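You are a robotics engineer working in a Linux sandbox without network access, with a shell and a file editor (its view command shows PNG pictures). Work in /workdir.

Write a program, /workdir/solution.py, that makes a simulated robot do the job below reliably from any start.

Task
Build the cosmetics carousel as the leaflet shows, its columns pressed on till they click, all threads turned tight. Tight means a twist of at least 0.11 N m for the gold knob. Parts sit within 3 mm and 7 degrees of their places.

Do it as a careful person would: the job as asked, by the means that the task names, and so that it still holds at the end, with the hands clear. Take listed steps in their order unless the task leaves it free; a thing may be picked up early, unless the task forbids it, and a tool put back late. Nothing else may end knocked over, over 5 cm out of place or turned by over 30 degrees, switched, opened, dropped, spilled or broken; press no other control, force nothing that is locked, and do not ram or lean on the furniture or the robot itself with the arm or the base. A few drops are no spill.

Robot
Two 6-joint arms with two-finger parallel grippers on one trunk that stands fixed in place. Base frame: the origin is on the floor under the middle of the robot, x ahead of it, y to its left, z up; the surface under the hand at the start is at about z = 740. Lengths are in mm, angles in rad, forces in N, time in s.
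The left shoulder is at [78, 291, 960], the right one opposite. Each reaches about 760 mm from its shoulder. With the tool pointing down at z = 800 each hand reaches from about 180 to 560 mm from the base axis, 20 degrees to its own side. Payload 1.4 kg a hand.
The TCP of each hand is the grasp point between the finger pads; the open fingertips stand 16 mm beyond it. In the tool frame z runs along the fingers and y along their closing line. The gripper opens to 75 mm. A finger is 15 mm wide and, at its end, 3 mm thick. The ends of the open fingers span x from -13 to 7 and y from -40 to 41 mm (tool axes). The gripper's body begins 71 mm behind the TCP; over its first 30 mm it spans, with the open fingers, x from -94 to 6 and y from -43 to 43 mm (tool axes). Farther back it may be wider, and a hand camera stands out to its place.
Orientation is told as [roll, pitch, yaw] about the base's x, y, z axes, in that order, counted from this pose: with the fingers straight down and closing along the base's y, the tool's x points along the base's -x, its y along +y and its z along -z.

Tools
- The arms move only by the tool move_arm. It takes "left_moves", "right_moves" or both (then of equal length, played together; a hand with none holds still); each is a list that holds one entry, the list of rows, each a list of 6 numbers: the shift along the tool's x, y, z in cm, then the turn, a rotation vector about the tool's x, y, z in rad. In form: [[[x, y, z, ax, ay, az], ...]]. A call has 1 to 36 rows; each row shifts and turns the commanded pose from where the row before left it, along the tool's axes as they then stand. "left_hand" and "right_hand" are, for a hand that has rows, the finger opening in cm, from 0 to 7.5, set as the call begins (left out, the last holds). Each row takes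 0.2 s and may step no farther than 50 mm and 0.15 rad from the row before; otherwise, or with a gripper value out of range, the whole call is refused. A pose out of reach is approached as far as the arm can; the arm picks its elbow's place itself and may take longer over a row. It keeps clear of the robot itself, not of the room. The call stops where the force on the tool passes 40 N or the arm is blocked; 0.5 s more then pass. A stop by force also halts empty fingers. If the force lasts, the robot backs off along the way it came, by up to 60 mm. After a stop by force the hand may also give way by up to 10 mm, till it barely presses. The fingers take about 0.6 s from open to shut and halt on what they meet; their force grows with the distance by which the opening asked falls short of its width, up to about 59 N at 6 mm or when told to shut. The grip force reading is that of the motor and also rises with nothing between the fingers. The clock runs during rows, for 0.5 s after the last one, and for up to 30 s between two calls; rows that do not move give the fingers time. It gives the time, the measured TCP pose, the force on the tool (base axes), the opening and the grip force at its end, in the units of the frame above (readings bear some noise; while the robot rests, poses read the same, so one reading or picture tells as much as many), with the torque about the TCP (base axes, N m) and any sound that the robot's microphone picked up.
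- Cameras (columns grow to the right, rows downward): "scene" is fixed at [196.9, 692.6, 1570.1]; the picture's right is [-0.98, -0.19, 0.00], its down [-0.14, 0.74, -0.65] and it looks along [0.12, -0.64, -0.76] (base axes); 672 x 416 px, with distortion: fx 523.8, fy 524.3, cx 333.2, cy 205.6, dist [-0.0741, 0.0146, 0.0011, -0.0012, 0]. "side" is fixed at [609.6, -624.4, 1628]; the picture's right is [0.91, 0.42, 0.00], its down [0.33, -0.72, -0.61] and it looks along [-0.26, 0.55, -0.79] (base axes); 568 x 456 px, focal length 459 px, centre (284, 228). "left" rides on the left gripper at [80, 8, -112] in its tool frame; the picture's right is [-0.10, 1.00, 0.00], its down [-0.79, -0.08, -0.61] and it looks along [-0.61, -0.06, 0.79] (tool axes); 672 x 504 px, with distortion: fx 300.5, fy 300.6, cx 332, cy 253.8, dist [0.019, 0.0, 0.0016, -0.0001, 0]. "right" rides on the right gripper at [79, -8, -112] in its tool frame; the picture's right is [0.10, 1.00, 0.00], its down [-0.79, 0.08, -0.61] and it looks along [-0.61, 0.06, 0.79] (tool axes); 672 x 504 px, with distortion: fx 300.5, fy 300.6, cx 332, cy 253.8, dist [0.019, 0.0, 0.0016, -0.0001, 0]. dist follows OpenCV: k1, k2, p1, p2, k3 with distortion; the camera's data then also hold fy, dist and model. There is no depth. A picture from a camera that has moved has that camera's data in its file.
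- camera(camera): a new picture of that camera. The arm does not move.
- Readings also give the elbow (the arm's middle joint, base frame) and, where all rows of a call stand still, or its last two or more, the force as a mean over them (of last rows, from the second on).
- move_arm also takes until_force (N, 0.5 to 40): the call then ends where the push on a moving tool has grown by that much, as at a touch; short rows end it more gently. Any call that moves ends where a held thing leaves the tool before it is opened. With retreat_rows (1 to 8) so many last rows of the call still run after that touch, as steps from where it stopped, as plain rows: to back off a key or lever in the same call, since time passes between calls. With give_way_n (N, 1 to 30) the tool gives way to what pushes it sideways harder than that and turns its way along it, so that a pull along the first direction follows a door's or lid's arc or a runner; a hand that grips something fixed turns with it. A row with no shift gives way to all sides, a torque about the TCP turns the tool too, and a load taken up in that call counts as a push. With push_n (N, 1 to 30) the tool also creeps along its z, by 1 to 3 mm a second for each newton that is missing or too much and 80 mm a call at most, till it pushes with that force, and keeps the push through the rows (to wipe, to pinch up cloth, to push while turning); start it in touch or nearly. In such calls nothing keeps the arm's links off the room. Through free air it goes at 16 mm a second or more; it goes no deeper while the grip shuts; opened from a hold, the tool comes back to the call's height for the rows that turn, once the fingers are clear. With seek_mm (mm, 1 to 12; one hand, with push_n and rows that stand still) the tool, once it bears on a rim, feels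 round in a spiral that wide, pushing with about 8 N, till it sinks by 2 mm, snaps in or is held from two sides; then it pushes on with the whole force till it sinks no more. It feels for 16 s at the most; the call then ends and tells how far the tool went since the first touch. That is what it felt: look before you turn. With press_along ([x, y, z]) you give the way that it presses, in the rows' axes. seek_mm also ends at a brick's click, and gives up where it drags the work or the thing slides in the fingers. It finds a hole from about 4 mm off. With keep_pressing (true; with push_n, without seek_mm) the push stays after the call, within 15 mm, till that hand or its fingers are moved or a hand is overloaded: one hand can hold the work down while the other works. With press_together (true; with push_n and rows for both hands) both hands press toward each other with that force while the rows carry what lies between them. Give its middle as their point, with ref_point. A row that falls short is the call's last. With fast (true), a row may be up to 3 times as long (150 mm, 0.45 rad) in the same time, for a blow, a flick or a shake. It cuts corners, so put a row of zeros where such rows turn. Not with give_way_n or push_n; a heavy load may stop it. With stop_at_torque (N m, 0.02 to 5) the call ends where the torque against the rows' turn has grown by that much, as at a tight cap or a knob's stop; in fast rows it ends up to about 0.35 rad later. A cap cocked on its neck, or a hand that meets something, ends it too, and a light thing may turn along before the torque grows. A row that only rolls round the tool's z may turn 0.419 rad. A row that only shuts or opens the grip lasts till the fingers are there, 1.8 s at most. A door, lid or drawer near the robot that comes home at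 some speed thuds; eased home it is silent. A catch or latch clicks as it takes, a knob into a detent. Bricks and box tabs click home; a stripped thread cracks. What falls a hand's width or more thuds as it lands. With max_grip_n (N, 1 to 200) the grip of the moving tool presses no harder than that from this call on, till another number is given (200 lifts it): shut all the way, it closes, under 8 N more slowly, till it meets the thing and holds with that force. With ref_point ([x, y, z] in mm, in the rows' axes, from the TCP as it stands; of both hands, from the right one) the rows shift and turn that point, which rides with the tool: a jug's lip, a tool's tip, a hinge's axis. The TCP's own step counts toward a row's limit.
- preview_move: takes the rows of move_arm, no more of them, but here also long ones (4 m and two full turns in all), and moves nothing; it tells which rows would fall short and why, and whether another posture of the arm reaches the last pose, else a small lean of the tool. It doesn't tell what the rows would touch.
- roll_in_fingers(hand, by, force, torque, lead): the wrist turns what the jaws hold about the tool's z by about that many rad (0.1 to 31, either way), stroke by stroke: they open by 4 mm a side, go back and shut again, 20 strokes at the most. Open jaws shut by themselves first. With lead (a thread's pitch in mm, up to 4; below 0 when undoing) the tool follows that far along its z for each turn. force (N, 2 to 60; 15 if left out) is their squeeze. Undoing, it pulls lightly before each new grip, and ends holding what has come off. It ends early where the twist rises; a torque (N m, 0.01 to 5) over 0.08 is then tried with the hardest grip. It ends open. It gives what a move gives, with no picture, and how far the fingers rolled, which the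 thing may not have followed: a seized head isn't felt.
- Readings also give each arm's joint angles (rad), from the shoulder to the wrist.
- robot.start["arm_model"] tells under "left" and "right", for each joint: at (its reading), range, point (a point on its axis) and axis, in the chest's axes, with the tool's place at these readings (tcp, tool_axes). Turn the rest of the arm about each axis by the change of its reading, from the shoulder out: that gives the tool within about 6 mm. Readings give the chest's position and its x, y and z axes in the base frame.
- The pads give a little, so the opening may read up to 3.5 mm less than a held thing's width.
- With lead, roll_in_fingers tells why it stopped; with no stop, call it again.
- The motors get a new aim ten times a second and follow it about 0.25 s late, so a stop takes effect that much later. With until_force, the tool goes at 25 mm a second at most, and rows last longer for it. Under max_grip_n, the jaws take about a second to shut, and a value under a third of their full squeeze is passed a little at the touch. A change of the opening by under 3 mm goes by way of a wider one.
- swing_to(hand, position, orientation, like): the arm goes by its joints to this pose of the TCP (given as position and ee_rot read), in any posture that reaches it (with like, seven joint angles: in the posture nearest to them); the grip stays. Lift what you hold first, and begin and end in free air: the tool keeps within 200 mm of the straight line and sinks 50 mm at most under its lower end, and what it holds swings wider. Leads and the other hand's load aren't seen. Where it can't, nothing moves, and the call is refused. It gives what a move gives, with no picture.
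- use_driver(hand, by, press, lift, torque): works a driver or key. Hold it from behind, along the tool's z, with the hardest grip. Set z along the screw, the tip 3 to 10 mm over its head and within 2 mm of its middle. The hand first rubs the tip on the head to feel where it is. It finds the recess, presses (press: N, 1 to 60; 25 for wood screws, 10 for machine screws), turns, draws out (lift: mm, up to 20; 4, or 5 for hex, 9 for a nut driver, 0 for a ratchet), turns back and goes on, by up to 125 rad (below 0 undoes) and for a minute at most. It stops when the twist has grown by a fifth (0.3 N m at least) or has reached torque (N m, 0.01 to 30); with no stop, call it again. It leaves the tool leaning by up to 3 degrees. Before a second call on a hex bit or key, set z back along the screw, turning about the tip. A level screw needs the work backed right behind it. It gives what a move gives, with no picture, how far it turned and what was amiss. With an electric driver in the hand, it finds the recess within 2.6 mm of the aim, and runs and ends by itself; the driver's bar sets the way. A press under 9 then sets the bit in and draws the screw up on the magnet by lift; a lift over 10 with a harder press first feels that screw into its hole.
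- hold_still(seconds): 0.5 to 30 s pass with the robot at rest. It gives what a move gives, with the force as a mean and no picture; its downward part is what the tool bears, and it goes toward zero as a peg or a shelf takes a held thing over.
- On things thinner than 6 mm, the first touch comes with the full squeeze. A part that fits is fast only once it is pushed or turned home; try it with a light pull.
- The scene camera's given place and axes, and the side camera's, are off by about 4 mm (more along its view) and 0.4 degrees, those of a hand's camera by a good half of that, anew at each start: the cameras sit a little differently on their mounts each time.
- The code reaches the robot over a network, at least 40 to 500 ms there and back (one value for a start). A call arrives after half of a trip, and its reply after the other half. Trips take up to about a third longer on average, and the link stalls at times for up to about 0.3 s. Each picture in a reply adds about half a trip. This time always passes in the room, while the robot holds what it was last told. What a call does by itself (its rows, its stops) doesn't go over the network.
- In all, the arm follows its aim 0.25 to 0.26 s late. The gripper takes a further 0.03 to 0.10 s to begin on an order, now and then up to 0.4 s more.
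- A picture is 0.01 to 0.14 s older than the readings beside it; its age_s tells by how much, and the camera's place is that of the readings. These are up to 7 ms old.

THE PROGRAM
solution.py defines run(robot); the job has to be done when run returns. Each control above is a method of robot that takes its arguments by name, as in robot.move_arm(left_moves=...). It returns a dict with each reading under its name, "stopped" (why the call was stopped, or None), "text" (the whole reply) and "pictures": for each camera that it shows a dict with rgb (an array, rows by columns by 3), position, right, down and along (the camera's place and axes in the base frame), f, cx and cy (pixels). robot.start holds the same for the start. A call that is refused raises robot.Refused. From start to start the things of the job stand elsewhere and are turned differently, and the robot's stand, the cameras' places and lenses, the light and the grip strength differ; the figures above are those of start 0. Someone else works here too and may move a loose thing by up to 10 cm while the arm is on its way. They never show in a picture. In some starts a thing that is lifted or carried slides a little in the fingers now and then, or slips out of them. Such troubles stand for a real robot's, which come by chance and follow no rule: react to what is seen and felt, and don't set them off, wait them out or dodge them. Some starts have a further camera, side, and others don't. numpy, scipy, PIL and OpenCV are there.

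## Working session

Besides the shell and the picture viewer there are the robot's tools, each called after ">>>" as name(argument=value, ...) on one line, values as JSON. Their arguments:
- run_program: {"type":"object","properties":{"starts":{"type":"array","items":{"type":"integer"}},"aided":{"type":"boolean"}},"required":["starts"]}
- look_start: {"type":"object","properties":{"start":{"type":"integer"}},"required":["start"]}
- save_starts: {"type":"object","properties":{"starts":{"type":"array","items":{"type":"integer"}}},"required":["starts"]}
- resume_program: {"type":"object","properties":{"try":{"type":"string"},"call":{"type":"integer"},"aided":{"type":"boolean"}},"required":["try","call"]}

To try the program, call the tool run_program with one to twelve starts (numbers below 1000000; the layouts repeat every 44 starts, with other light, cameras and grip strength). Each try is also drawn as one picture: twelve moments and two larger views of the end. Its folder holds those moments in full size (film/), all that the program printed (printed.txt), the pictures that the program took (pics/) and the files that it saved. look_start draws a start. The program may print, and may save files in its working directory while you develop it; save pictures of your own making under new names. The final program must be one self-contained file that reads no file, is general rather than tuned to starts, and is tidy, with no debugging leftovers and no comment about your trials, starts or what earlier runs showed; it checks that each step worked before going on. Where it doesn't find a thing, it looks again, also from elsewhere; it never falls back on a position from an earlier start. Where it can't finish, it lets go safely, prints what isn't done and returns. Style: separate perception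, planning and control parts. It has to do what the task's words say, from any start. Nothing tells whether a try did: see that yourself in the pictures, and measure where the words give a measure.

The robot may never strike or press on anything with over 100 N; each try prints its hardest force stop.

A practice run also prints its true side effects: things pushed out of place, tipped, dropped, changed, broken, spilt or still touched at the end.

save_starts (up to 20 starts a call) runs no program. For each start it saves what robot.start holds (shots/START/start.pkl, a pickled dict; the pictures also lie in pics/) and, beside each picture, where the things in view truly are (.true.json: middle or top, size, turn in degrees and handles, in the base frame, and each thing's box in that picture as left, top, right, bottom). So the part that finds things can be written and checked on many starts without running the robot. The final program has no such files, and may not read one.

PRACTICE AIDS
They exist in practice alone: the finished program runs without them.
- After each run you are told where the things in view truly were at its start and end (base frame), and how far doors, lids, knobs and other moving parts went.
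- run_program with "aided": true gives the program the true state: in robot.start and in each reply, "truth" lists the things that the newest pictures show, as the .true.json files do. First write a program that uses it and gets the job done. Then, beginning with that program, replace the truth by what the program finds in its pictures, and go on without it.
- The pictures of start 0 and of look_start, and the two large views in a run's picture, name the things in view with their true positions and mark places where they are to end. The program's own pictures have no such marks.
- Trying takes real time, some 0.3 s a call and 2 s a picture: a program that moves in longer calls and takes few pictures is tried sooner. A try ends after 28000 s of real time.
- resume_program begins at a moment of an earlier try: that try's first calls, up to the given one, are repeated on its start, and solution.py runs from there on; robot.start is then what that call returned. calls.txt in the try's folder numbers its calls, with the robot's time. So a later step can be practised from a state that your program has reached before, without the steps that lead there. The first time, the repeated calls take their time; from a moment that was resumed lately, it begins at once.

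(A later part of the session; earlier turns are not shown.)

```bash
cd /workdir; ls; ls dev dev/src; wc -l dev/src/*; cat dev/src/a_geometry.py dev/src/b_arm.py
```

```text
dev
pics
runs
shots
solution.py
start0
dev:
ba.py
base.py
cal1.pkl
cal1.py
cal2.pkl
cal2.py
cal3.py
cal4.py
cal5.py
cam.py
crops.py
e1.py
e2.py
e3.py
e4.py
e5.py
ed.py
fitkin.py
hooks.py
kin.py
kp.py
lay.py
m.png
mont.py
off.py
slab.pkl
slab.py
src
t1.py
t2.py
t3.py
t4.py
vis0.py
wrap.py

dev/src:
a_geometry.py
b_arm.py
c_parts.py
d_perception.py
f_control.py
  123 dev/src/a_geometry.py
   94 dev/src/b_arm.py
  265 dev/src/c_parts.py
  491 dev/src/d_perception.py
  113 dev/src/f_control.py
 1086 total
"""Builds the cosmetics carousel with two soft arms and their hand cameras.

The file has these parts: geometry, the arms' model, the parts' model, perception, planning,
control, and the job itself. Lengths are in mm, angles in rad, forces in N. A pose is a 4 x 4
matrix; a twist is a shift and a rotation vector that move a pose about its own origin.
"""
import itertools
from dataclasses import dataclass, replace

import cv2
import numpy as np
from scipy.spatial.transform import Rotation

# ======================================================================================
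# Geometry
# ======================================================================================

X, Y, Z = 0, 1, 2
UP = np.array([0.0, 0.0, 1.0])
QUARTER = np.pi / 2


def norm(v):
    return np.sqrt(np.sum(np.square(v), axis=-1))


def unit(v):
    return v / (norm(v)[..., None] + 1e-12)


def wrapped(angle, period=2 * np.pi):
    return (angle + period / 2) % period - period / 2


def grid(*axes):
    """Every combination of the given values, as one flat array for each axis."""
    return [a.ravel() for a in np.meshgrid(*axes, indexing="ij")]


def turn(axis, angle):
    angle = np.asarray(angle, float)
    pose = np.tile(np.eye(4), angle.shape + (1, 1))
    i, j = (axis + 1) % 3, (axis + 2) % 3
    pose[..., i, i] = pose[..., j, j] = np.cos(angle)
    pose[..., j, i] = np.sin(angle)
    pose[..., i, j] = -pose[..., j, i]
    return pose


def shift(by):
    by = np.asarray(by, float)
    pose = np.tile(np.eye(4), by.shape[:-1] + (1, 1))
    pose[..., :3, 3] = by
    return pose


def rise(height):
    return shift(np.multiply.outer(height, UP))


def inverse(pose):
    return np.linalg.inv(pose)


def origin(pose):
    return pose[..., :3, 3]


def placed(pose, points):
    """Points of a body (n x 3) at its pose, or at each of several poses."""
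    return np.asarray(points) @ np.swapaxes(pose[..., :3, :3], -1, -2) + pose[..., None, :3, 3]


def twisted(pose, twist):
    twist = np.array(twist, float)
    moved = shift(origin(pose) + twist[..., :3])
    moved[..., :3, :3] = Rotation.from_rotvec(twist[..., 3:]).as_matrix() @ pose[..., :3, :3]
    return moved


def twist_between(start, end):
    rotation = end[..., :3, :3] @ np.swapaxes(start[..., :3, :3], -1, -2)
    return np.concatenate([origin(end) - origin(start),
                           Rotation.from_matrix(rotation).as_rotvec()], axis=-1)


def lever(centre, point):
    """Maps a body's twist about centre to the same motion told about point."""
    matrix = np.eye(6)
    matrix[:3, 3:] = np.cross(np.eye(3), point - centre).T
    return matrix


def axes_of(pose):
    """Maps a twist in the pose's own axes to the axes that the pose is given in."""
    return np.kron(np.eye(2), pose[:3, :3])


def yaw_of(pose):
    return np.arctan2(pose[..., 1, 0], pose[..., 0, 0])


def lean_of(pose):
    return np.arccos(np.clip(pose[..., 2, 2], -1, 1))


def spun(pose, centre, angle):
    """The pose turned about the upright line through centre."""
    return shift(centre) @ turn(Z, angle) @ shift(-centre) @ pose


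def turned_like(pose, other, period):
    """The pose turned about its own z by whole periods, or freely if period is 0, to be like other."""
    relative = inverse(pose) @ other
    angle = np.arctan2(relative[1, 0] - relative[0, 1], relative[0, 0] + relative[1, 1])
    return pose @ turn(Z, np.round(angle / period) * period if period else angle)


def pointing(heading, tilt):
    """A tool's turn: fingers down, then tilted toward the heading, with a level closing line."""
    return turn(Z, heading) @ turn(Y, np.pi - np.asarray(tilt))


# ======================================================================================
# The arms' model
# ======================================================================================

SIDES = {"left": 1, "right": -1}
JOINT_LOW = np.array([-2.0, -1.2, 0.34, -1.535, -1.535, -2.059])
JOINT_HIGH = np.array([2.0, 2.05, 2.9, 1.535, 1.535, 2.059])
ELBOW_OFFSET = 60.0
STIFFNESS = np.array([80.0, 80.0, 80.0, 10.0, 10.0, 10.0])  # N m per rad

# The ways in which a real arm differs from its readings, and how large these tend to be.
BASE, ZERO, LINK, TOOL, SAG, PLAY, MOUNT, DRIFT = (
    slice(a, b) for a, b in itertools.pairwise([0, 6, 12, 15, 18, 24, 30, 36, 42]))
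ERROR_MEAN = np.r_[0, 0, 0, 0, -0.014, 0, np.zeros(12), np.array([0, 1, 0.7, 5, 4.5, 0]) / 1e3,
                   np.array([3.6, 1.2, 0.7, 1.3, 2.5, 1.4]) / 1e3, np.zeros(12)]
ERROR_SPREAD = np.r_[8, 4, 5, 0.004, 0.006, 0, np.array([10, 10, 16, 38, 25, 50]) / 1e3,
                     1.3, 1.3, 1.3, 2, 2, 3, np.array([0, 0.5, 0.6, 3, 4, 0]) / 1e3,
                     np.full(6, 1.5e-3), 2, 2, 3, np.full(3, 0.004),
                     np.array([1, 0.8, 0.8, 1.5, 1.5, 1.5]) / 1e3]


def gravity_load(q):
    """The torque that the arm's own weight puts on each joint, in N m."""
    fore = q[..., 1] + q[..., 2]
    pitch = fore + q[..., 3]
    load = np.zeros(np.shape(q))
    load[..., 4] = 0.65 * np.cos(pitch) * np.sin(q[..., 4])
    load[..., 3] = (1.06 + 0.65 * np.cos(q[..., 4])) * np.sin(pitch)
    load[..., 2] = load[..., 3] + 5.04 * np.sin(fore) - 1.23 * np.cos(fore)
    load[..., 1] = load[..., 2] + 8.54 * np.sin(q[..., 1])
    return load


def joint_room(q):
    """How far the joints stay from their limits; negative beyond them or out of reach."""
    return np.nan_to_num(np.minimum(q - JOINT_LOW, JOINT_HIGH - q).min(axis=-1), nan=-1.0)


class Linkage:
    """Where an arm's links are for given joint readings. Without errors: as the robot reads it."""

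    def __init__(self, side, mount=np.eye(4), errors=np.zeros(len(ERROR_MEAN))):
        self.side, self.mount, self.errors = side, mount, errors
        self.base = twisted(shift([60, 300 * SIDES[side], 960]), errors[BASE])
        self.upper, self.fore, self.wrist = np.array([264, 245, 74.3]) + errors[LINK]
        self.hand = np.array([44, 0, 166]) + errors[TOOL]

    def corrected(self, change):
        return Linkage(self.side, self.mount, self.errors + change)

    def bend(self, q):
        return self.errors[ZERO] + self.errors[DRIFT] + self.errors[SAG] * gravity_load(q)

    def frames(self, q, slack=0.0):
        """The poses of the six links and the tool. slack tells which way each gear last drove."""
        q = np.moveaxis(q + self.bend(q) - self.errors[PLAY] * slack, -1, 0)
        steps = [self.base @ turn(Z, q[0]), shift([20, 0, 0]) @ turn(Y, q[1]),
                 rise(self.upper) @ turn(Y, q[2]),
                 shift([-ELBOW_OFFSET, 0, self.fore]) @ turn(Y, q[3]),
                 rise(self.wrist) @ turn(X, q[4]), turn(Z, q[5]), shift(self.hand)]
        return list(itertools.accumulate(steps, np.matmul))

    def tool(self, q, slack=0.0):
        return self.frames(q, slack)[-1]

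    def camera(self, q, slack=0.0):
        return self.tool(q, slack) @ twisted(self.mount, self.errors[MOUNT])

    def jacobian(self, q, point):
        """The twist of the tool about a point for a turn of each joint."""
        columns = []
        for frame, axis in zip(self.frames(q), (Z, Y, Y, Y, X, Z)):
            columns.append(np.r_[np.cross(frame[:3, axis], point - origin(frame)), frame[:3, axis]])
        return np.transpose(columns)

    def solve(self, pose):
        """The joint readings at which the tool has this pose; NaN where it is out of reach."""
        wrist = inverse(self.base) @ pose @ shift(-self.hand)
        x, y, z = np.moveaxis(origin(wrist), -1, 0)
        azimuth = np.arctan2(y, x)
        m = turn(Z, -azimuth) @ wrist
        pitch = np.arctan2(m[..., 0, 2], m[..., 2, 2]) % (2 * np.pi)
        out, up = np.hypot(x, y) - 20 - self.wrist * np.sin(pitch), z - self.wrist * np.cos(pitch)
        fore = np.hypot(ELBOW_OFFSET, self.fore)
        cosine = (out ** 2 + up ** 2 - self.upper ** 2 - fore ** 2) / (2 * self.upper * fore)
        fold = np.arccos(np.where(np.abs(cosine) <= 1, cosine, np.nan))
        shoulder = np.arctan2(out, up) - np.arctan2(fore * np.sin(fold), self.upper + fore * cosine)
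        elbow = fold + np.arctan2(ELBOW_OFFSET, self.fore)
        q = np.stack([azimuth, shoulder, elbow, pitch - shoulder - elbow,
                      -np.arcsin(np.clip(m[..., 1, 2], -1, 1)),
                      np.arctan2(m[..., 1, 0], m[..., 1, 1])], axis=-1)
        return q - self.bend(q - self.bend(q))
```

```bash
cd /workdir; cat dev/src/c_parts.py dev/src/f_control.py dev/hooks.py dev/e5.py
```

```text
# ======================================================================================
# The parts' model
# ======================================================================================

TABLE_TOP = 740.0
MAT_TOP = TABLE_TOP + 8
RACK_SLOTS = (-51, -17, 17, 51)
RACK_FLOOR = 4.0
G = dict(rack_x=6, rack_y=68, rack_h=12, kn_r=7, kn_h=11, kh_r=14, kh_0=15, kh_1=21, kh_t=25, kh_tr=10, kh_br=10,
         foot_t=12, foot_c=1.5, foot_r=72, pin_r=7, pin_c=1.5, ring_r=29, ring_c=0.8, ring_i=8, ring_ic=1,
         rim_o=0.2, rim_w=2.6, rim_h=14.6, rib_i=2.45, rib_o=5.4, rib_h=14.1, hub=12.05, hub_h=19, peg=7, peg_c=1.6,
         col=11, col_p=14, bp_r=52.1, bp_t=4.5, bp_hr=7.7, bp_hc=36, div_t=2, div_l=0, div_h=0, div_c=8, stud=3,
         f0=2.0, f1=6.5, f2=20.0, f3=-9.0, f4=-50.0, f5=11.5)


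class Shape:
    """A rigid body as samples of its edges, for seeing it, and as solids, for keeping clear of it.

    An edge sample holds its point, its direction, the normals of the two faces that meet there,
    its weight, and whether the first face is always the brighter side.
    """

    def __init__(self, colour=None):
        self.colour = colour
        self.edges = np.zeros((0, 14))
        self.boxes, self.tubes = [], []

    def line(self, start, end, face, other_face, count, weight=1.0, bright=False, copies=1):
        """Adds a straight edge, and copies of it spread evenly round the z axis."""
        start, end = np.array(start, float), np.array(end, float)
        points = start + np.outer((np.arange(count) + 1) / (count + 1), end - start)
        vectors = unit(np.array([end - start, face, other_face], float))
        for pose in turn(Z, np.arange(copies) * 2 * np.pi / copies):
            rest = np.r_[placed(pose, vectors).ravel(), weight / count, bright]
            self.edges = np.r_[self.edges, np.c_[placed(pose, points), np.tile(rest, (count, 1))]]
        return self

    def turned(self, profile, sides, weight=1.0, bright=False):
        """Adds the edges of a square or round body. Its profile of (radius, height) points runs
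        with the material on the left."""
        points = np.insert(np.array(profile, float), 1, 0, axis=1)
        faces = unit(np.cross([0, 1, 0], np.diff(points, axis=0)))
        to_corner = np.outer(points[:, 0] * np.tan(np.pi / sides), [0, 1, 0])
        count, share = (5, 1.0) if sides == 4 else (1, 6 / sides)
        for i in range(1, len(faces)):
            if np.cross(faces[i], faces[i - 1])[1] > 0:
                upper, lower = sorted(faces[i - 1:i + 1], key=lambda face: -face[2])
                self.line(points[i] - to_corner[i], points[i] + to_corner[i], upper, lower, count,
                          weight * share * (1 if upper[2] > 0.1 else 0.5),
                          bright and upper[2] > 0.9, sides)
        corners = points + to_corner
        for i, face in enumerate(faces):
            height = points[i + 1, 2] - points[i, 2]
            if height > 7:
                beside = placed(turn(Z, 2 * np.pi / sides), [face])[0]
                self.line(corners[i], corners[i + 1], face, beside, int(2 + height / 7),
                          weight * min(1.5, height / 20), copies=sides)
        return self

    def box(self, half_x, half_y, low, high, at=(0, 0)):
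        self.boxes.append(np.array([[*at, (low + high) / 2], [half_x, half_y, (high - low) / 2]]))
        return self

    def tube(self, inner, outer, low, high):
        self.tubes.append((inner, outer, low, high))
        return self

    def join(self, other, at):
        """Adds the edges and boxes of another shape at a place."""
        self.edges = np.r_[self.edges, other.edges + np.r_[at, np.zeros(11)]]
        self.boxes += [box + [at, np.zeros(3)] for box in other.boxes]
        return self

    def hulls(self, inset=0.0):
        """The corner points of each solid."""
        signs = np.transpose(grid([-1, 1], [-1, 1], [-1, 1]))
        hulls = [centre + signs * np.maximum(half - inset, 0) for centre, half in self.boxes]
        for _, outer, low, high in self.tubes:
            angle, z = grid(np.arange(12) * np.pi / 6, [low + inset, high - inset])
            hulls.append(np.c_[(outer - inset) * np.cos(angle), (outer - inset) * np.sin(angle), z])
        return hulls

    def done(self):
        self.corners = np.vstack(self.hulls())
        self.centre = (self.corners.min(axis=0) + self.corners.max(axis=0)) / 2
        self.size = norm(self.corners - self.centre).max()
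        self.inside = np.vstack([hull.mean(axis=0) + scale * (hull - hull.mean(axis=0))
                                 for hull in self.hulls(1.5) for scale in (1, 0.6)])
        return self

    def distance(self, points):
        """How far points lie from the body; negative inside it."""
        beyond = [np.abs(points - centre) - half for centre, half in self.boxes]
        radius, z = norm(points[..., :2]), points[..., 2]
        for inner, outer, low, high in self.tubes:
            beyond.append(np.stack([np.maximum(radius - outer, (inner or -outer) - radius),
                                    np.maximum(z - high, low - z)], axis=-1))
        return np.min([norm(np.maximum(b, 0)) + np.minimum(b.max(axis=-1), 0) for b in beyond], axis=0)

    def hides(self, eye, points, skin=0.4):
        """Which of the points the body hides from the eye."""
        ray = eye - points
        ray[np.abs(ray) < 1e-9] = 1e-9
        hidden = np.zeros(len(points), bool)
        for centre, half in self.boxes:
            a, b = (centre - half + skin - points) / ray, (centre + half - skin - points) / ray
            hidden |= (np.maximum(np.minimum(a, b).max(axis=1), 0)
                       < np.minimum(np.maximum(a, b).min(axis=1), 1))
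        nearest = -np.sum(points[:, :2] * ray[:, :2], axis=1) / np.sum(ray[:, :2] ** 2, axis=1)
        for inner, outer, low, high in self.tubes:
            a, b = (low + skin - points[:, 2]) / ray[:, 2], (high - skin - points[:, 2]) / ray[:, 2]
            enter, leave = np.maximum(np.minimum(a, b), 0), np.minimum(np.maximum(a, b), 1)
            first, last, least = (norm(points[:, :2] + t[:, None] * ray[:, :2])
                                  for t in (enter, leave, np.clip(nearest, enter, leave)))
            hidden |= (enter < leave) & (least < outer - skin) & (np.maximum(first, last) > inner + skin)
        return hidden


def foot_shape():
    r, t, c, p, e = G["foot_r"], G["foot_t"], G["foot_c"], G["pin_r"], G["pin_c"]
    shape = Shape("grey").turned([(0, 0), (r, 0), (r, t - c), (r - c, t), (0, t)], 64)
    shape.turned([(p, t), (p, 36 - e), (p - e, 36), (0, 36)], 20, weight=0.5)
    return shape.tube(0, r - c, 0, t).tube(0, p - 1, t, 35).done()


def ring_shape():
    r, c, i, e = G["ring_r"], G["ring_c"], G["ring_i"], G["ring_ic"]
    shape = Shape("black").turned([(i, 0), (r, 0), (r, 8 - c), (r - c, 8), (i, 8)], 48)
    shape.turned([(r, 8), (i + e, 8), (i, 8 - e), (i, 0)], 20, weight=0.4)
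    return shape.tube(i + 0.5, r - 0.5, 0, 8).done()


def add_peg(shape, low):
    w, c = G["peg"], G["peg_c"]
    shape.turned([(w, low), (w, low + 14 - c), (w - c, low + 14), (0, low + 14)], 4,
                 weight=0.3 if shape.colour == "white" else 0.7)
    return shape.box(6.6, 6.6, low, low + 13.4)


def tray_shape(radius, grooves):
    outer, inner, h = radius + G["rim_o"], radius - G["rim_w"], G["rim_h"]
    shape = Shape("white").turned([(0, 0), (outer, 0), (outer, h), (inner, h), (inner, 3)], 64, bright=True)
    shape.tube(0, radius, 0, 3).tube(inner, radius, 0, h)
    shape.turned([(G["hub"], 14), (G["hub"], G["hub_h"]), (0, G["hub_h"])], 4, bright=True).box(12, 12, 3, 19)
    if grooves:
        shape.box(inner - 1, 5.4, 3, 14).box(5.4, inner - 1, 3, 14)
        for side in (1, -1):
            for y, facing, weight in ((G["rib_o"], side, 0.7), (G["rib_i"], -side, 0.3)):
                shape.line([14, side * y, G["rib_h"]], [radius - 5, side * y, G["rib_h"]], UP, [0, facing, 0],
                           6, weight, bright=True, copies=4)
    return add_peg(shape, 19).done()


def plate_shape():
    r, t = G["bp_r"], G["bp_t"]
    shape = Shape("pink").turned([(0, 0), (r, 0), (r, t), (0, t)], 56).tube(0, 52, 0, 4.4)
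    shape.turned([(12, t), (12, 19), (0, 19)], 4, weight=0.5).box(12, 12, 4, 19)
    shape.turned([(G["stud"], 19), (G["stud"], 30.3), (G["stud"] - 0.7, 31), (0, 31)], 16, weight=0.4).tube(0, 2.6, 19, 30.6)
    hole = Shape().turned([(9, t), (G["bp_hr"], t), (G["bp_hr"], 0)], 10, weight=0.3)
    for pose in turn(Z, (np.arange(8) + 0.5) * np.pi / 4):
        shape.join(hole, G["bp_hc"] * pose[:3, 0])
    return shape.done()


def column_shape(height):
    w = G["col"]
    height += 14 - G["col_p"]
    shape = Shape("bamboo").turned([(0, 0), (w, 0), (w, height), (0, height)], 4)
    shape.turned([(7.5, 5), (7.5, 0), (w, 0)], 4, weight=0.6)
    return add_peg(shape.box(11, 11, 0, height), round(height)).done()


def knob_shape():
    n, h, r = G["kn_r"], G["kn_h"], G["kh_r"]
    low, high = np.linspace(-QUARTER, 0, 4), np.linspace(0, QUARTER, 4)
    head = [(G["kh_br"] + (r - G["kh_br"]) * np.cos(a), G["kh_0"] + (G["kh_0"] - h) * np.sin(a)) for a in low]
    head += [(G["kh_tr"] + (r - G["kh_tr"]) * np.cos(a), G["kh_1"] + (G["kh_t"] - G["kh_1"]) * np.sin(a)) for a in high]
    shape = Shape("gold").turned([(n, h), *head, (0, G["kh_t"])], 40)
    shape.turned([(3.5, 5), (3.5, 0), (n, 0), (n, h)], 24, weight=0.8)
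    return shape.tube(0, n, 0, h).tube(0, r - 1.5, h + 1.5, G["kh_t"] - 1.5).done()


def divider_shape(half_length, height):
    shape = Shape("pink")
    t, c = G["div_t"], G["div_c"]
    half_length, height = half_length + G["div_l"], height + G["div_h"]
    shape.box(half_length, 2, 0, height - 6).box(half_length - 6, 2, height - 8, height)
    shape.line([c - half_length, t, height], [half_length - c, t, height], UP, [0, 1, 0], 8, 1.5, copies=2)
    shape.line([-half_length, t, 0], [half_length, t, 0], -UP, [0, 1, 0], 8, copies=2)
    shape.line([half_length, -t, 0], [half_length, t, 0], -UP, [1, 0, 0], 2, 0.7, copies=2)
    for side in (1, -1):
        shape.line([half_length, side * t, 0], [half_length, side * t, height - c], [1, 0, 0], [0, side, 0],
                   6, copies=2)
        for pose in shift([half_length - c, side * t, height - c]) @ turn(Y, [0.3, 0.8, 1.3]):
            shape.line(*placed(pose, [[-1, 0, c], [1, 0, c]]), pose[:3, 2], [0, side, 0], 1, 0.2, copies=2)
    return shape.done()


def rack_shape(divider, slots=RACK_SLOTS):
    """A rack with dividers standing in the given slots."""
    x, y, h = divider.corners[:, 0].max() + G["rack_x"], G["rack_y"], G["rack_h"]
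    shape = Shape("pink").box(x, y, 0, h)
    for z, face, weight in ((h, UP, 1.5), (0, -UP, 0.5)):
        shape.line([x, -y, z], [x, y, z], face, [1, 0, 0], 12, weight, copies=2)
        shape.line([-x, y, z], [x, y, z], face, [0, 1, 0], 8, weight, copies=2)
    for slot in slots:
        shape.join(divider, np.array([0, slot, RACK_FLOOR]))
    shape.done()
    shape.inside = shape.inside[shape.inside[:, 2] > h + 4]
    return shape


def fingers_shape(gap):
    """The outline of the two fingers as the hand's camera sees it, in the tool's axes."""
    shape = Shape("black").box(0.1, 0.1, 0, 0.1)
    for side in (1, -1):
        tip, knee, root, heel, back, end = (np.array(p) * [1, side, 1] + [0, side * gap / 2, 0] for p in (
            [4, G["f0"], 10], [4.4, G["f1"], -16], [4.8, G["f2"], -55], [G["f3"], 0, 11], [G["f4"], 0, -46], [4, 1, G["f5"]]))
        shape.line(tip, knee, [1, 0, 0], [0, side, 0.6], 10, 2).line(knee, root, [1, 0, 0], [0, side, 0.6], 12, 2)
        shape.line(end - [0, 0.5, 0], end + [0, 0.5, 0], [1, 0, 0], UP, 1)
        if gap > 30:
            shape.line(heel, back, [0, -side, 0], [-0.8, 0, 0.6], 12, 2)
    return shape.done()


def resting(yaws, tips=(0,), rolls=(0,)):
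    """Turns in which a part may be found."""
    yaw, tip, roll = grid(np.radians(yaws), np.radians(tips), np.radians(rolls))
    return turn(Z, yaw) @ turn(Y, tip) @ turn(Z, roll)


@dataclass(eq=False)
class Kind:
    """What is known of a kind of part beforehand."""
    name: str
    shape: Shape
    rests: np.ndarray  # turns in which it may be found
    blob: tuple  # from above: a height at which it fills a disc, that disc's radius, a radius beyond it
    period: float = QUARTER  # the turn about its z that leaves it the same; 0 if it is round


AROUND = range(0, 360, 15)
COLUMN_RESTS = np.r_[resting(range(0, 90, 22), (0, 180)), resting(AROUND, (60, 80, 90, 100, 120))]
DIVIDER_RESTS = np.r_[resting(range(0, 180, 15)), resting(AROUND, (45, 70, 90), (90,))]
TRAY_RESTS = resting(range(0, 90, 18))

FOOT = Kind("foot", foot_shape(), resting([0]), (12, 66, 80), 0)
RING = Kind("glide ring", ring_shape(), resting([0]), (6, 26, 36), 0)
LARGE_TRAY = Kind("large tray", tray_shape(90, True), TRAY_RESTS, (10, 85, 98))
MEDIUM_TRAY = Kind("medium tray", tray_shape(70, True), TRAY_RESTS, (10, 65, 78))
SMALL_TRAY = Kind("small tray", tray_shape(52, False), TRAY_RESTS, (10, 48, 60))
PLATE = Kind("brush plate", plate_shape(), resting(range(0, 90, 15)), (4, 49, 58))
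LONG_COLUMN = Kind("long column", column_shape(65), COLUMN_RESTS, (9, 9, 45))
SHORT_COLUMN = Kind("short column", column_shape(35), COLUMN_RESTS, (9, 9, 35))
KNOB = Kind("gold knob", knob_shape(), np.r_[resting([0], (0, 180)), resting(AROUND[::2], (65, 110, 150))], (12, 8, 28), 0)
TALL_DIVIDER = Kind("tall divider", divider_shape(36.5, 58), DIVIDER_RESTS, (4, 24, 55), np.pi)
LOW_DIVIDER = Kind("low divider", divider_shape(26.5, 34), DIVIDER_RESTS, (4, 14, 40), np.pi)
TALL_RACK = Kind("rack of tall dividers", rack_shape(TALL_DIVIDER.shape), resting(range(0, 180, 10)), (30, 45, 95), np.pi)
LOW_RACK = Kind("rack of low dividers", rack_shape(LOW_DIVIDER.shape), resting(range(0, 180, 10)), (22, 45, 85), np.pi)

PLATFORM = Shape().box(165, 435, 775, 860, at=(-2, 0)).done()
for mount_y in (300, -300):
    PLATFORM.box(48, 48, 860, 1000, at=(60, mount_y))


# ======================================================================================
# Control
# ======================================================================================

ROW_SHIFT, ROW_TURN, CALL_ROWS = 48.0, 0.145, 36


class Trouble(Exception):
    """A step did not work."""


class Arm:
    """Drives one arm by its joints, making up for their friction."""

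    def __init__(self, robot, side):
        self.robot, self.side = robot, side
        self.nominal = Linkage(side)
        self.friction_trim = np.zeros((2, 6))
        self.slack = np.zeros(6)
        self.q = None
        self.sounds = []
        self.read(robot.start)
        self.aim = self.q.copy()

    def read(self, reply):
        """Takes the readings from a reply. The pose tells the joints more finely than they do."""
        self.reply = reply
        pose = shift(reply[f"{self.side}_position"])
        pose[:3, :3] = Rotation.from_euler("xyz", reply[f"{self.side}_ee_rot"]).as_matrix()
        pose = pose @ pointing(0, 0)
        j, s = reply[f"{self.side}_joint angles"], -SIDES[self.side]
        q = np.array([s * j[0], j[1], j[3], j[4], s * (j[5] - QUARTER), s * j[6]])
        weight = np.repeat([0.02, 2.5], 3)
        rows = self.nominal.jacobian(q, origin(pose)) * weight[:, None]
        miss = twist_between(self.nominal.tool(q), pose) * weight
        q = q + np.linalg.solve(rows.T @ rows + np.eye(6), rows.T @ miss)
        if self.q is not None:
            self.slack = np.clip(self.slack + (q - self.q) / 0.003, -1, 1)
        self.q = q
        self.gap = reply[f"{self.side}_finger_gap"]
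        self.force = np.array(reply[f"{self.side}_ft_force"])

    def resync(self):
        """Makes the commanded pose known again after a call that ended early."""
        try:
            self.read(self.robot.swing_to(hand=self.side,
                                          position=list(self.reply[f"{self.side}_position"]),
                                          orientation=list(self.reply[f"{self.side}_ee_rot"])))
        except self.robot.Refused:
            pass
        self.aim = self.q.copy()

    def steps(self, aims):
        """The tool's step from each aim to the next, in its own axes, and each one's size in rows."""
        poses = self.nominal.tool(np.array(aims))
        steps = twist_between(np.eye(4), inverse(poses[:-1]) @ poses[1:])
        return steps, np.maximum(norm(steps[:, :3]) / ROW_SHIFT, norm(steps[:, 3:]) / ROW_TURN)

    def play(self, aims, gap=None, **options):
        """Commands one set of joint angles a row."""
        rows = [self.aim]
        for aim, size in zip(aims, self.steps([self.aim, *aims])[1]):
            rows.extend(np.linspace(rows[-1], aim, int(1.2 * size if size > 1 else 0) + 2)[1:])
        steps = self.steps(rows)[0] * np.repeat([0.1, 1], 3)
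        if gap is not None:
            options[f"{self.side}_hand"] = float(np.clip(gap, 0, 75)) / 10
        for first in range(0, len(steps), CALL_ROWS):
            options[f"{self.side}_moves"] = [steps[first:first + CALL_ROWS].tolist()]
            reply = self.robot.move_arm(**options)
            self.read(reply)
            if reply["stopped"] or any("out of reach" in key for key in reply):
                self.resync()
                raise Trouble(f"the {self.side} arm stopped: {reply['stopped'] or 'out of reach'}")
        self.aim = rows[-1]

    def friction(self, q, way):
        """How far the aim must lead each joint to keep it going this way."""
        lead = (np.array([7.5, 6.5, 6.5, 13, 13, 13])
                + np.array([0, 2.2, 2.2, 8, 8, 0]) * np.abs(gravity_load(q))) / 1e3
        return way * (lead + np.where(way > 0, *self.friction_trim))

    def follow(self, legs, gap=None):
        """Runs along legs, each a list of postures and a pace, and comes to rest unstrained."""
        path = [self.q]
        for postures, pace in legs:
            postures = np.array([path[-1], *postures])
            sizes = np.maximum(self.steps(postures)[1],
                               np.abs(np.diff(postures, axis=0)).max(axis=1) / 0.16)
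            along = np.r_[0, np.cumsum(sizes + 1e-6)]
            count = int(1.5 * along[-1] / pace) + 2
            eased = along[-1] * (1 - np.cos(np.linspace(0, np.pi, count + 1)[1:])) / 2
            path.extend(np.transpose([np.interp(eased, along, joint) for joint in postures.T]))
        path = np.array(path)
        way, ways, ahead = np.zeros(6), [], path[-1]
        for q in path[-2::-1]:
            way = np.where(np.abs(ahead - q) > 0.003, np.sign(ahead - q), way)
            ahead = np.clip(ahead, q - 0.003, q + 0.003)
            ways.insert(0, way)
        for i in range(1, len(ways)):
            ways[i] = np.where(ways[i] == 0, ways[i - 1], ways[i])
        aims = path[1:] + self.friction(path[1:], np.array(ways))
        self.play([self.q + 0.9 * self.friction(self.q, ways[0]), *aims, aims[-1], path[-1]], gap)
        way = ways[-1]
        far = np.max((path[-1] - path[-12:]) * way, axis=0) > 0.02
        self.slack = np.where(far, way, self.slack)
        lag = np.clip((path[-1] - self.q) * way, -0.006, 0.006) * far
        self.friction_trim += 0.25 * lag * np.array([way > 0, way < 0])
        self.friction_trim = np.clip(self.friction_trim, -0.008, 0.008)

    def picture(self):
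        return self.robot.camera(camera=self.side)["pictures"][self.side]



# ---- development hooks ----
import pickle, time, traceback
np.set_printoptions(precision=2, suppress=True, linewidth=190)
LOG = []
class Spy:
    def __init__(s, r): s.r = r; s.start = r.start; s.Refused = r.Refused; s.n = 0; s.clock = 0; s.truth = r.start.get('truth'); s.note('start', {}, r.start)
    def note(s, name, kw, out):
        o = {k: v for k, v in out.items() if k not in ('pictures', 'arm_model') and (k != 'text' or name != 'move_arm')}
        o['pictures'] = {c: {k: v for k, v in p.items() if k != 'rgb'} for c, p in (out.get('pictures') or {}).items()}
        s.clock = out.get('clock', s.clock); s.truth = out.get('truth') or s.truth
        LOG.append(dict(n=s.n, call=name, kw={k: v for k, v in kw.items() if 'moves' not in k}, out=o))
    def __getattr__(s, name):
        def f(**kw):
            out = getattr(s.r, name)(**kw); s.n += 1; s.note(name, kw, out); return out
        return f
def _wrap(cls, name, after):
    old = getattr(cls, name)
    def new(self, *a, **k):
        out = old(self, *a, **k); after(self, out, *a, **k); return out
    setattr(cls, name, new)
_wrap(Arm, 'play', lambda s, o, *a, **k: LOG[-1].update(side=s.side, q=s.q.copy(), aim=s.aim.copy(), aims=np.array(a[0])))
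_wrap(Arm, 'follow', lambda s, o, *a, **k: LOG[-1].update(follow=1, trim=s.friction_trim.copy(), slack=s.slack.copy()))
_wrap(Arm, 'picture', lambda s, o: LOG[-1].update(side=s.side, q=s.q.copy(), aim=s.aim.copy(), slack=s.slack.copy(), gap=s.gap))
_run = run
def run(robot):
    global SPY
    t0 = time.time(); SPY = Spy(robot)
    try: _run(SPY)
    except Exception: traceback.print_exc()
    pickle.dump(LOG, open('log.pkl', 'wb')); print('real', round(time.time() - t0), 'cpu', round(time.process_time()), 'sim', round(SPY.clock))
def run(robot):
    arms={s:Arm(robot,s) for s in SIDES}
    def post(a,r,az,z,h,t):
        s=-SIDES[a.side];return a.nominal.solve(shift([60+r*np.cos(az),-s*300+s*r*np.sin(az),z])@pointing(s*(az+h),t))
    P=[(280,-.25,990,0,-.08),(330,.2,980,-.6,.1),(250,.5,980,.3,-.2),(330,.85,990,-.5,0),(420,.55,980,.5,.25),(420,0,970,-.3,.25)]
    for a in arms.values(): a.follow([([post(a,270,-.3,1030,0,0.15)],.8)],gap=0)
    for a in arms.values():
        for p in P:
            q=post(a,*p);assert joint_room(q)>0.02,p
            a.follow([([q],.8)]);a.picture()
        a.follow([([post(a,270,-.3,1030,0,0.15)],.8)])
    robot.camera(camera='scene')
    if abs(robot.start['left_position'][0]-296.2)<.1:
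        a=arms['right'];rng=np.random.default_rng(0)
        for gap in(0,60):
          a.follow([([a.nominal.solve(shift([380,-200,900])@pointing(.2,.2))],.8)],gap=gap)
          for i in range(70):
            y=rng.uniform(-520,50);z=rng.uniform(760,900);h=rng.uniform(-1.6,1.6);t=rng.uniform(-.3,.8)
            T=np.array([a.nominal.tool(a.aim)]+[shift([390-7*k,y,z])@pointing(h,t) for k in range(36)])
            st=twist_between(np.eye(4),inverse(T[:-1])@T[1:])*np.repeat([.1,1],3)
            robot.preview_move(right_moves=[st.tolist()]);LOG[-1].update(T=T[1:],gap=gap)
```

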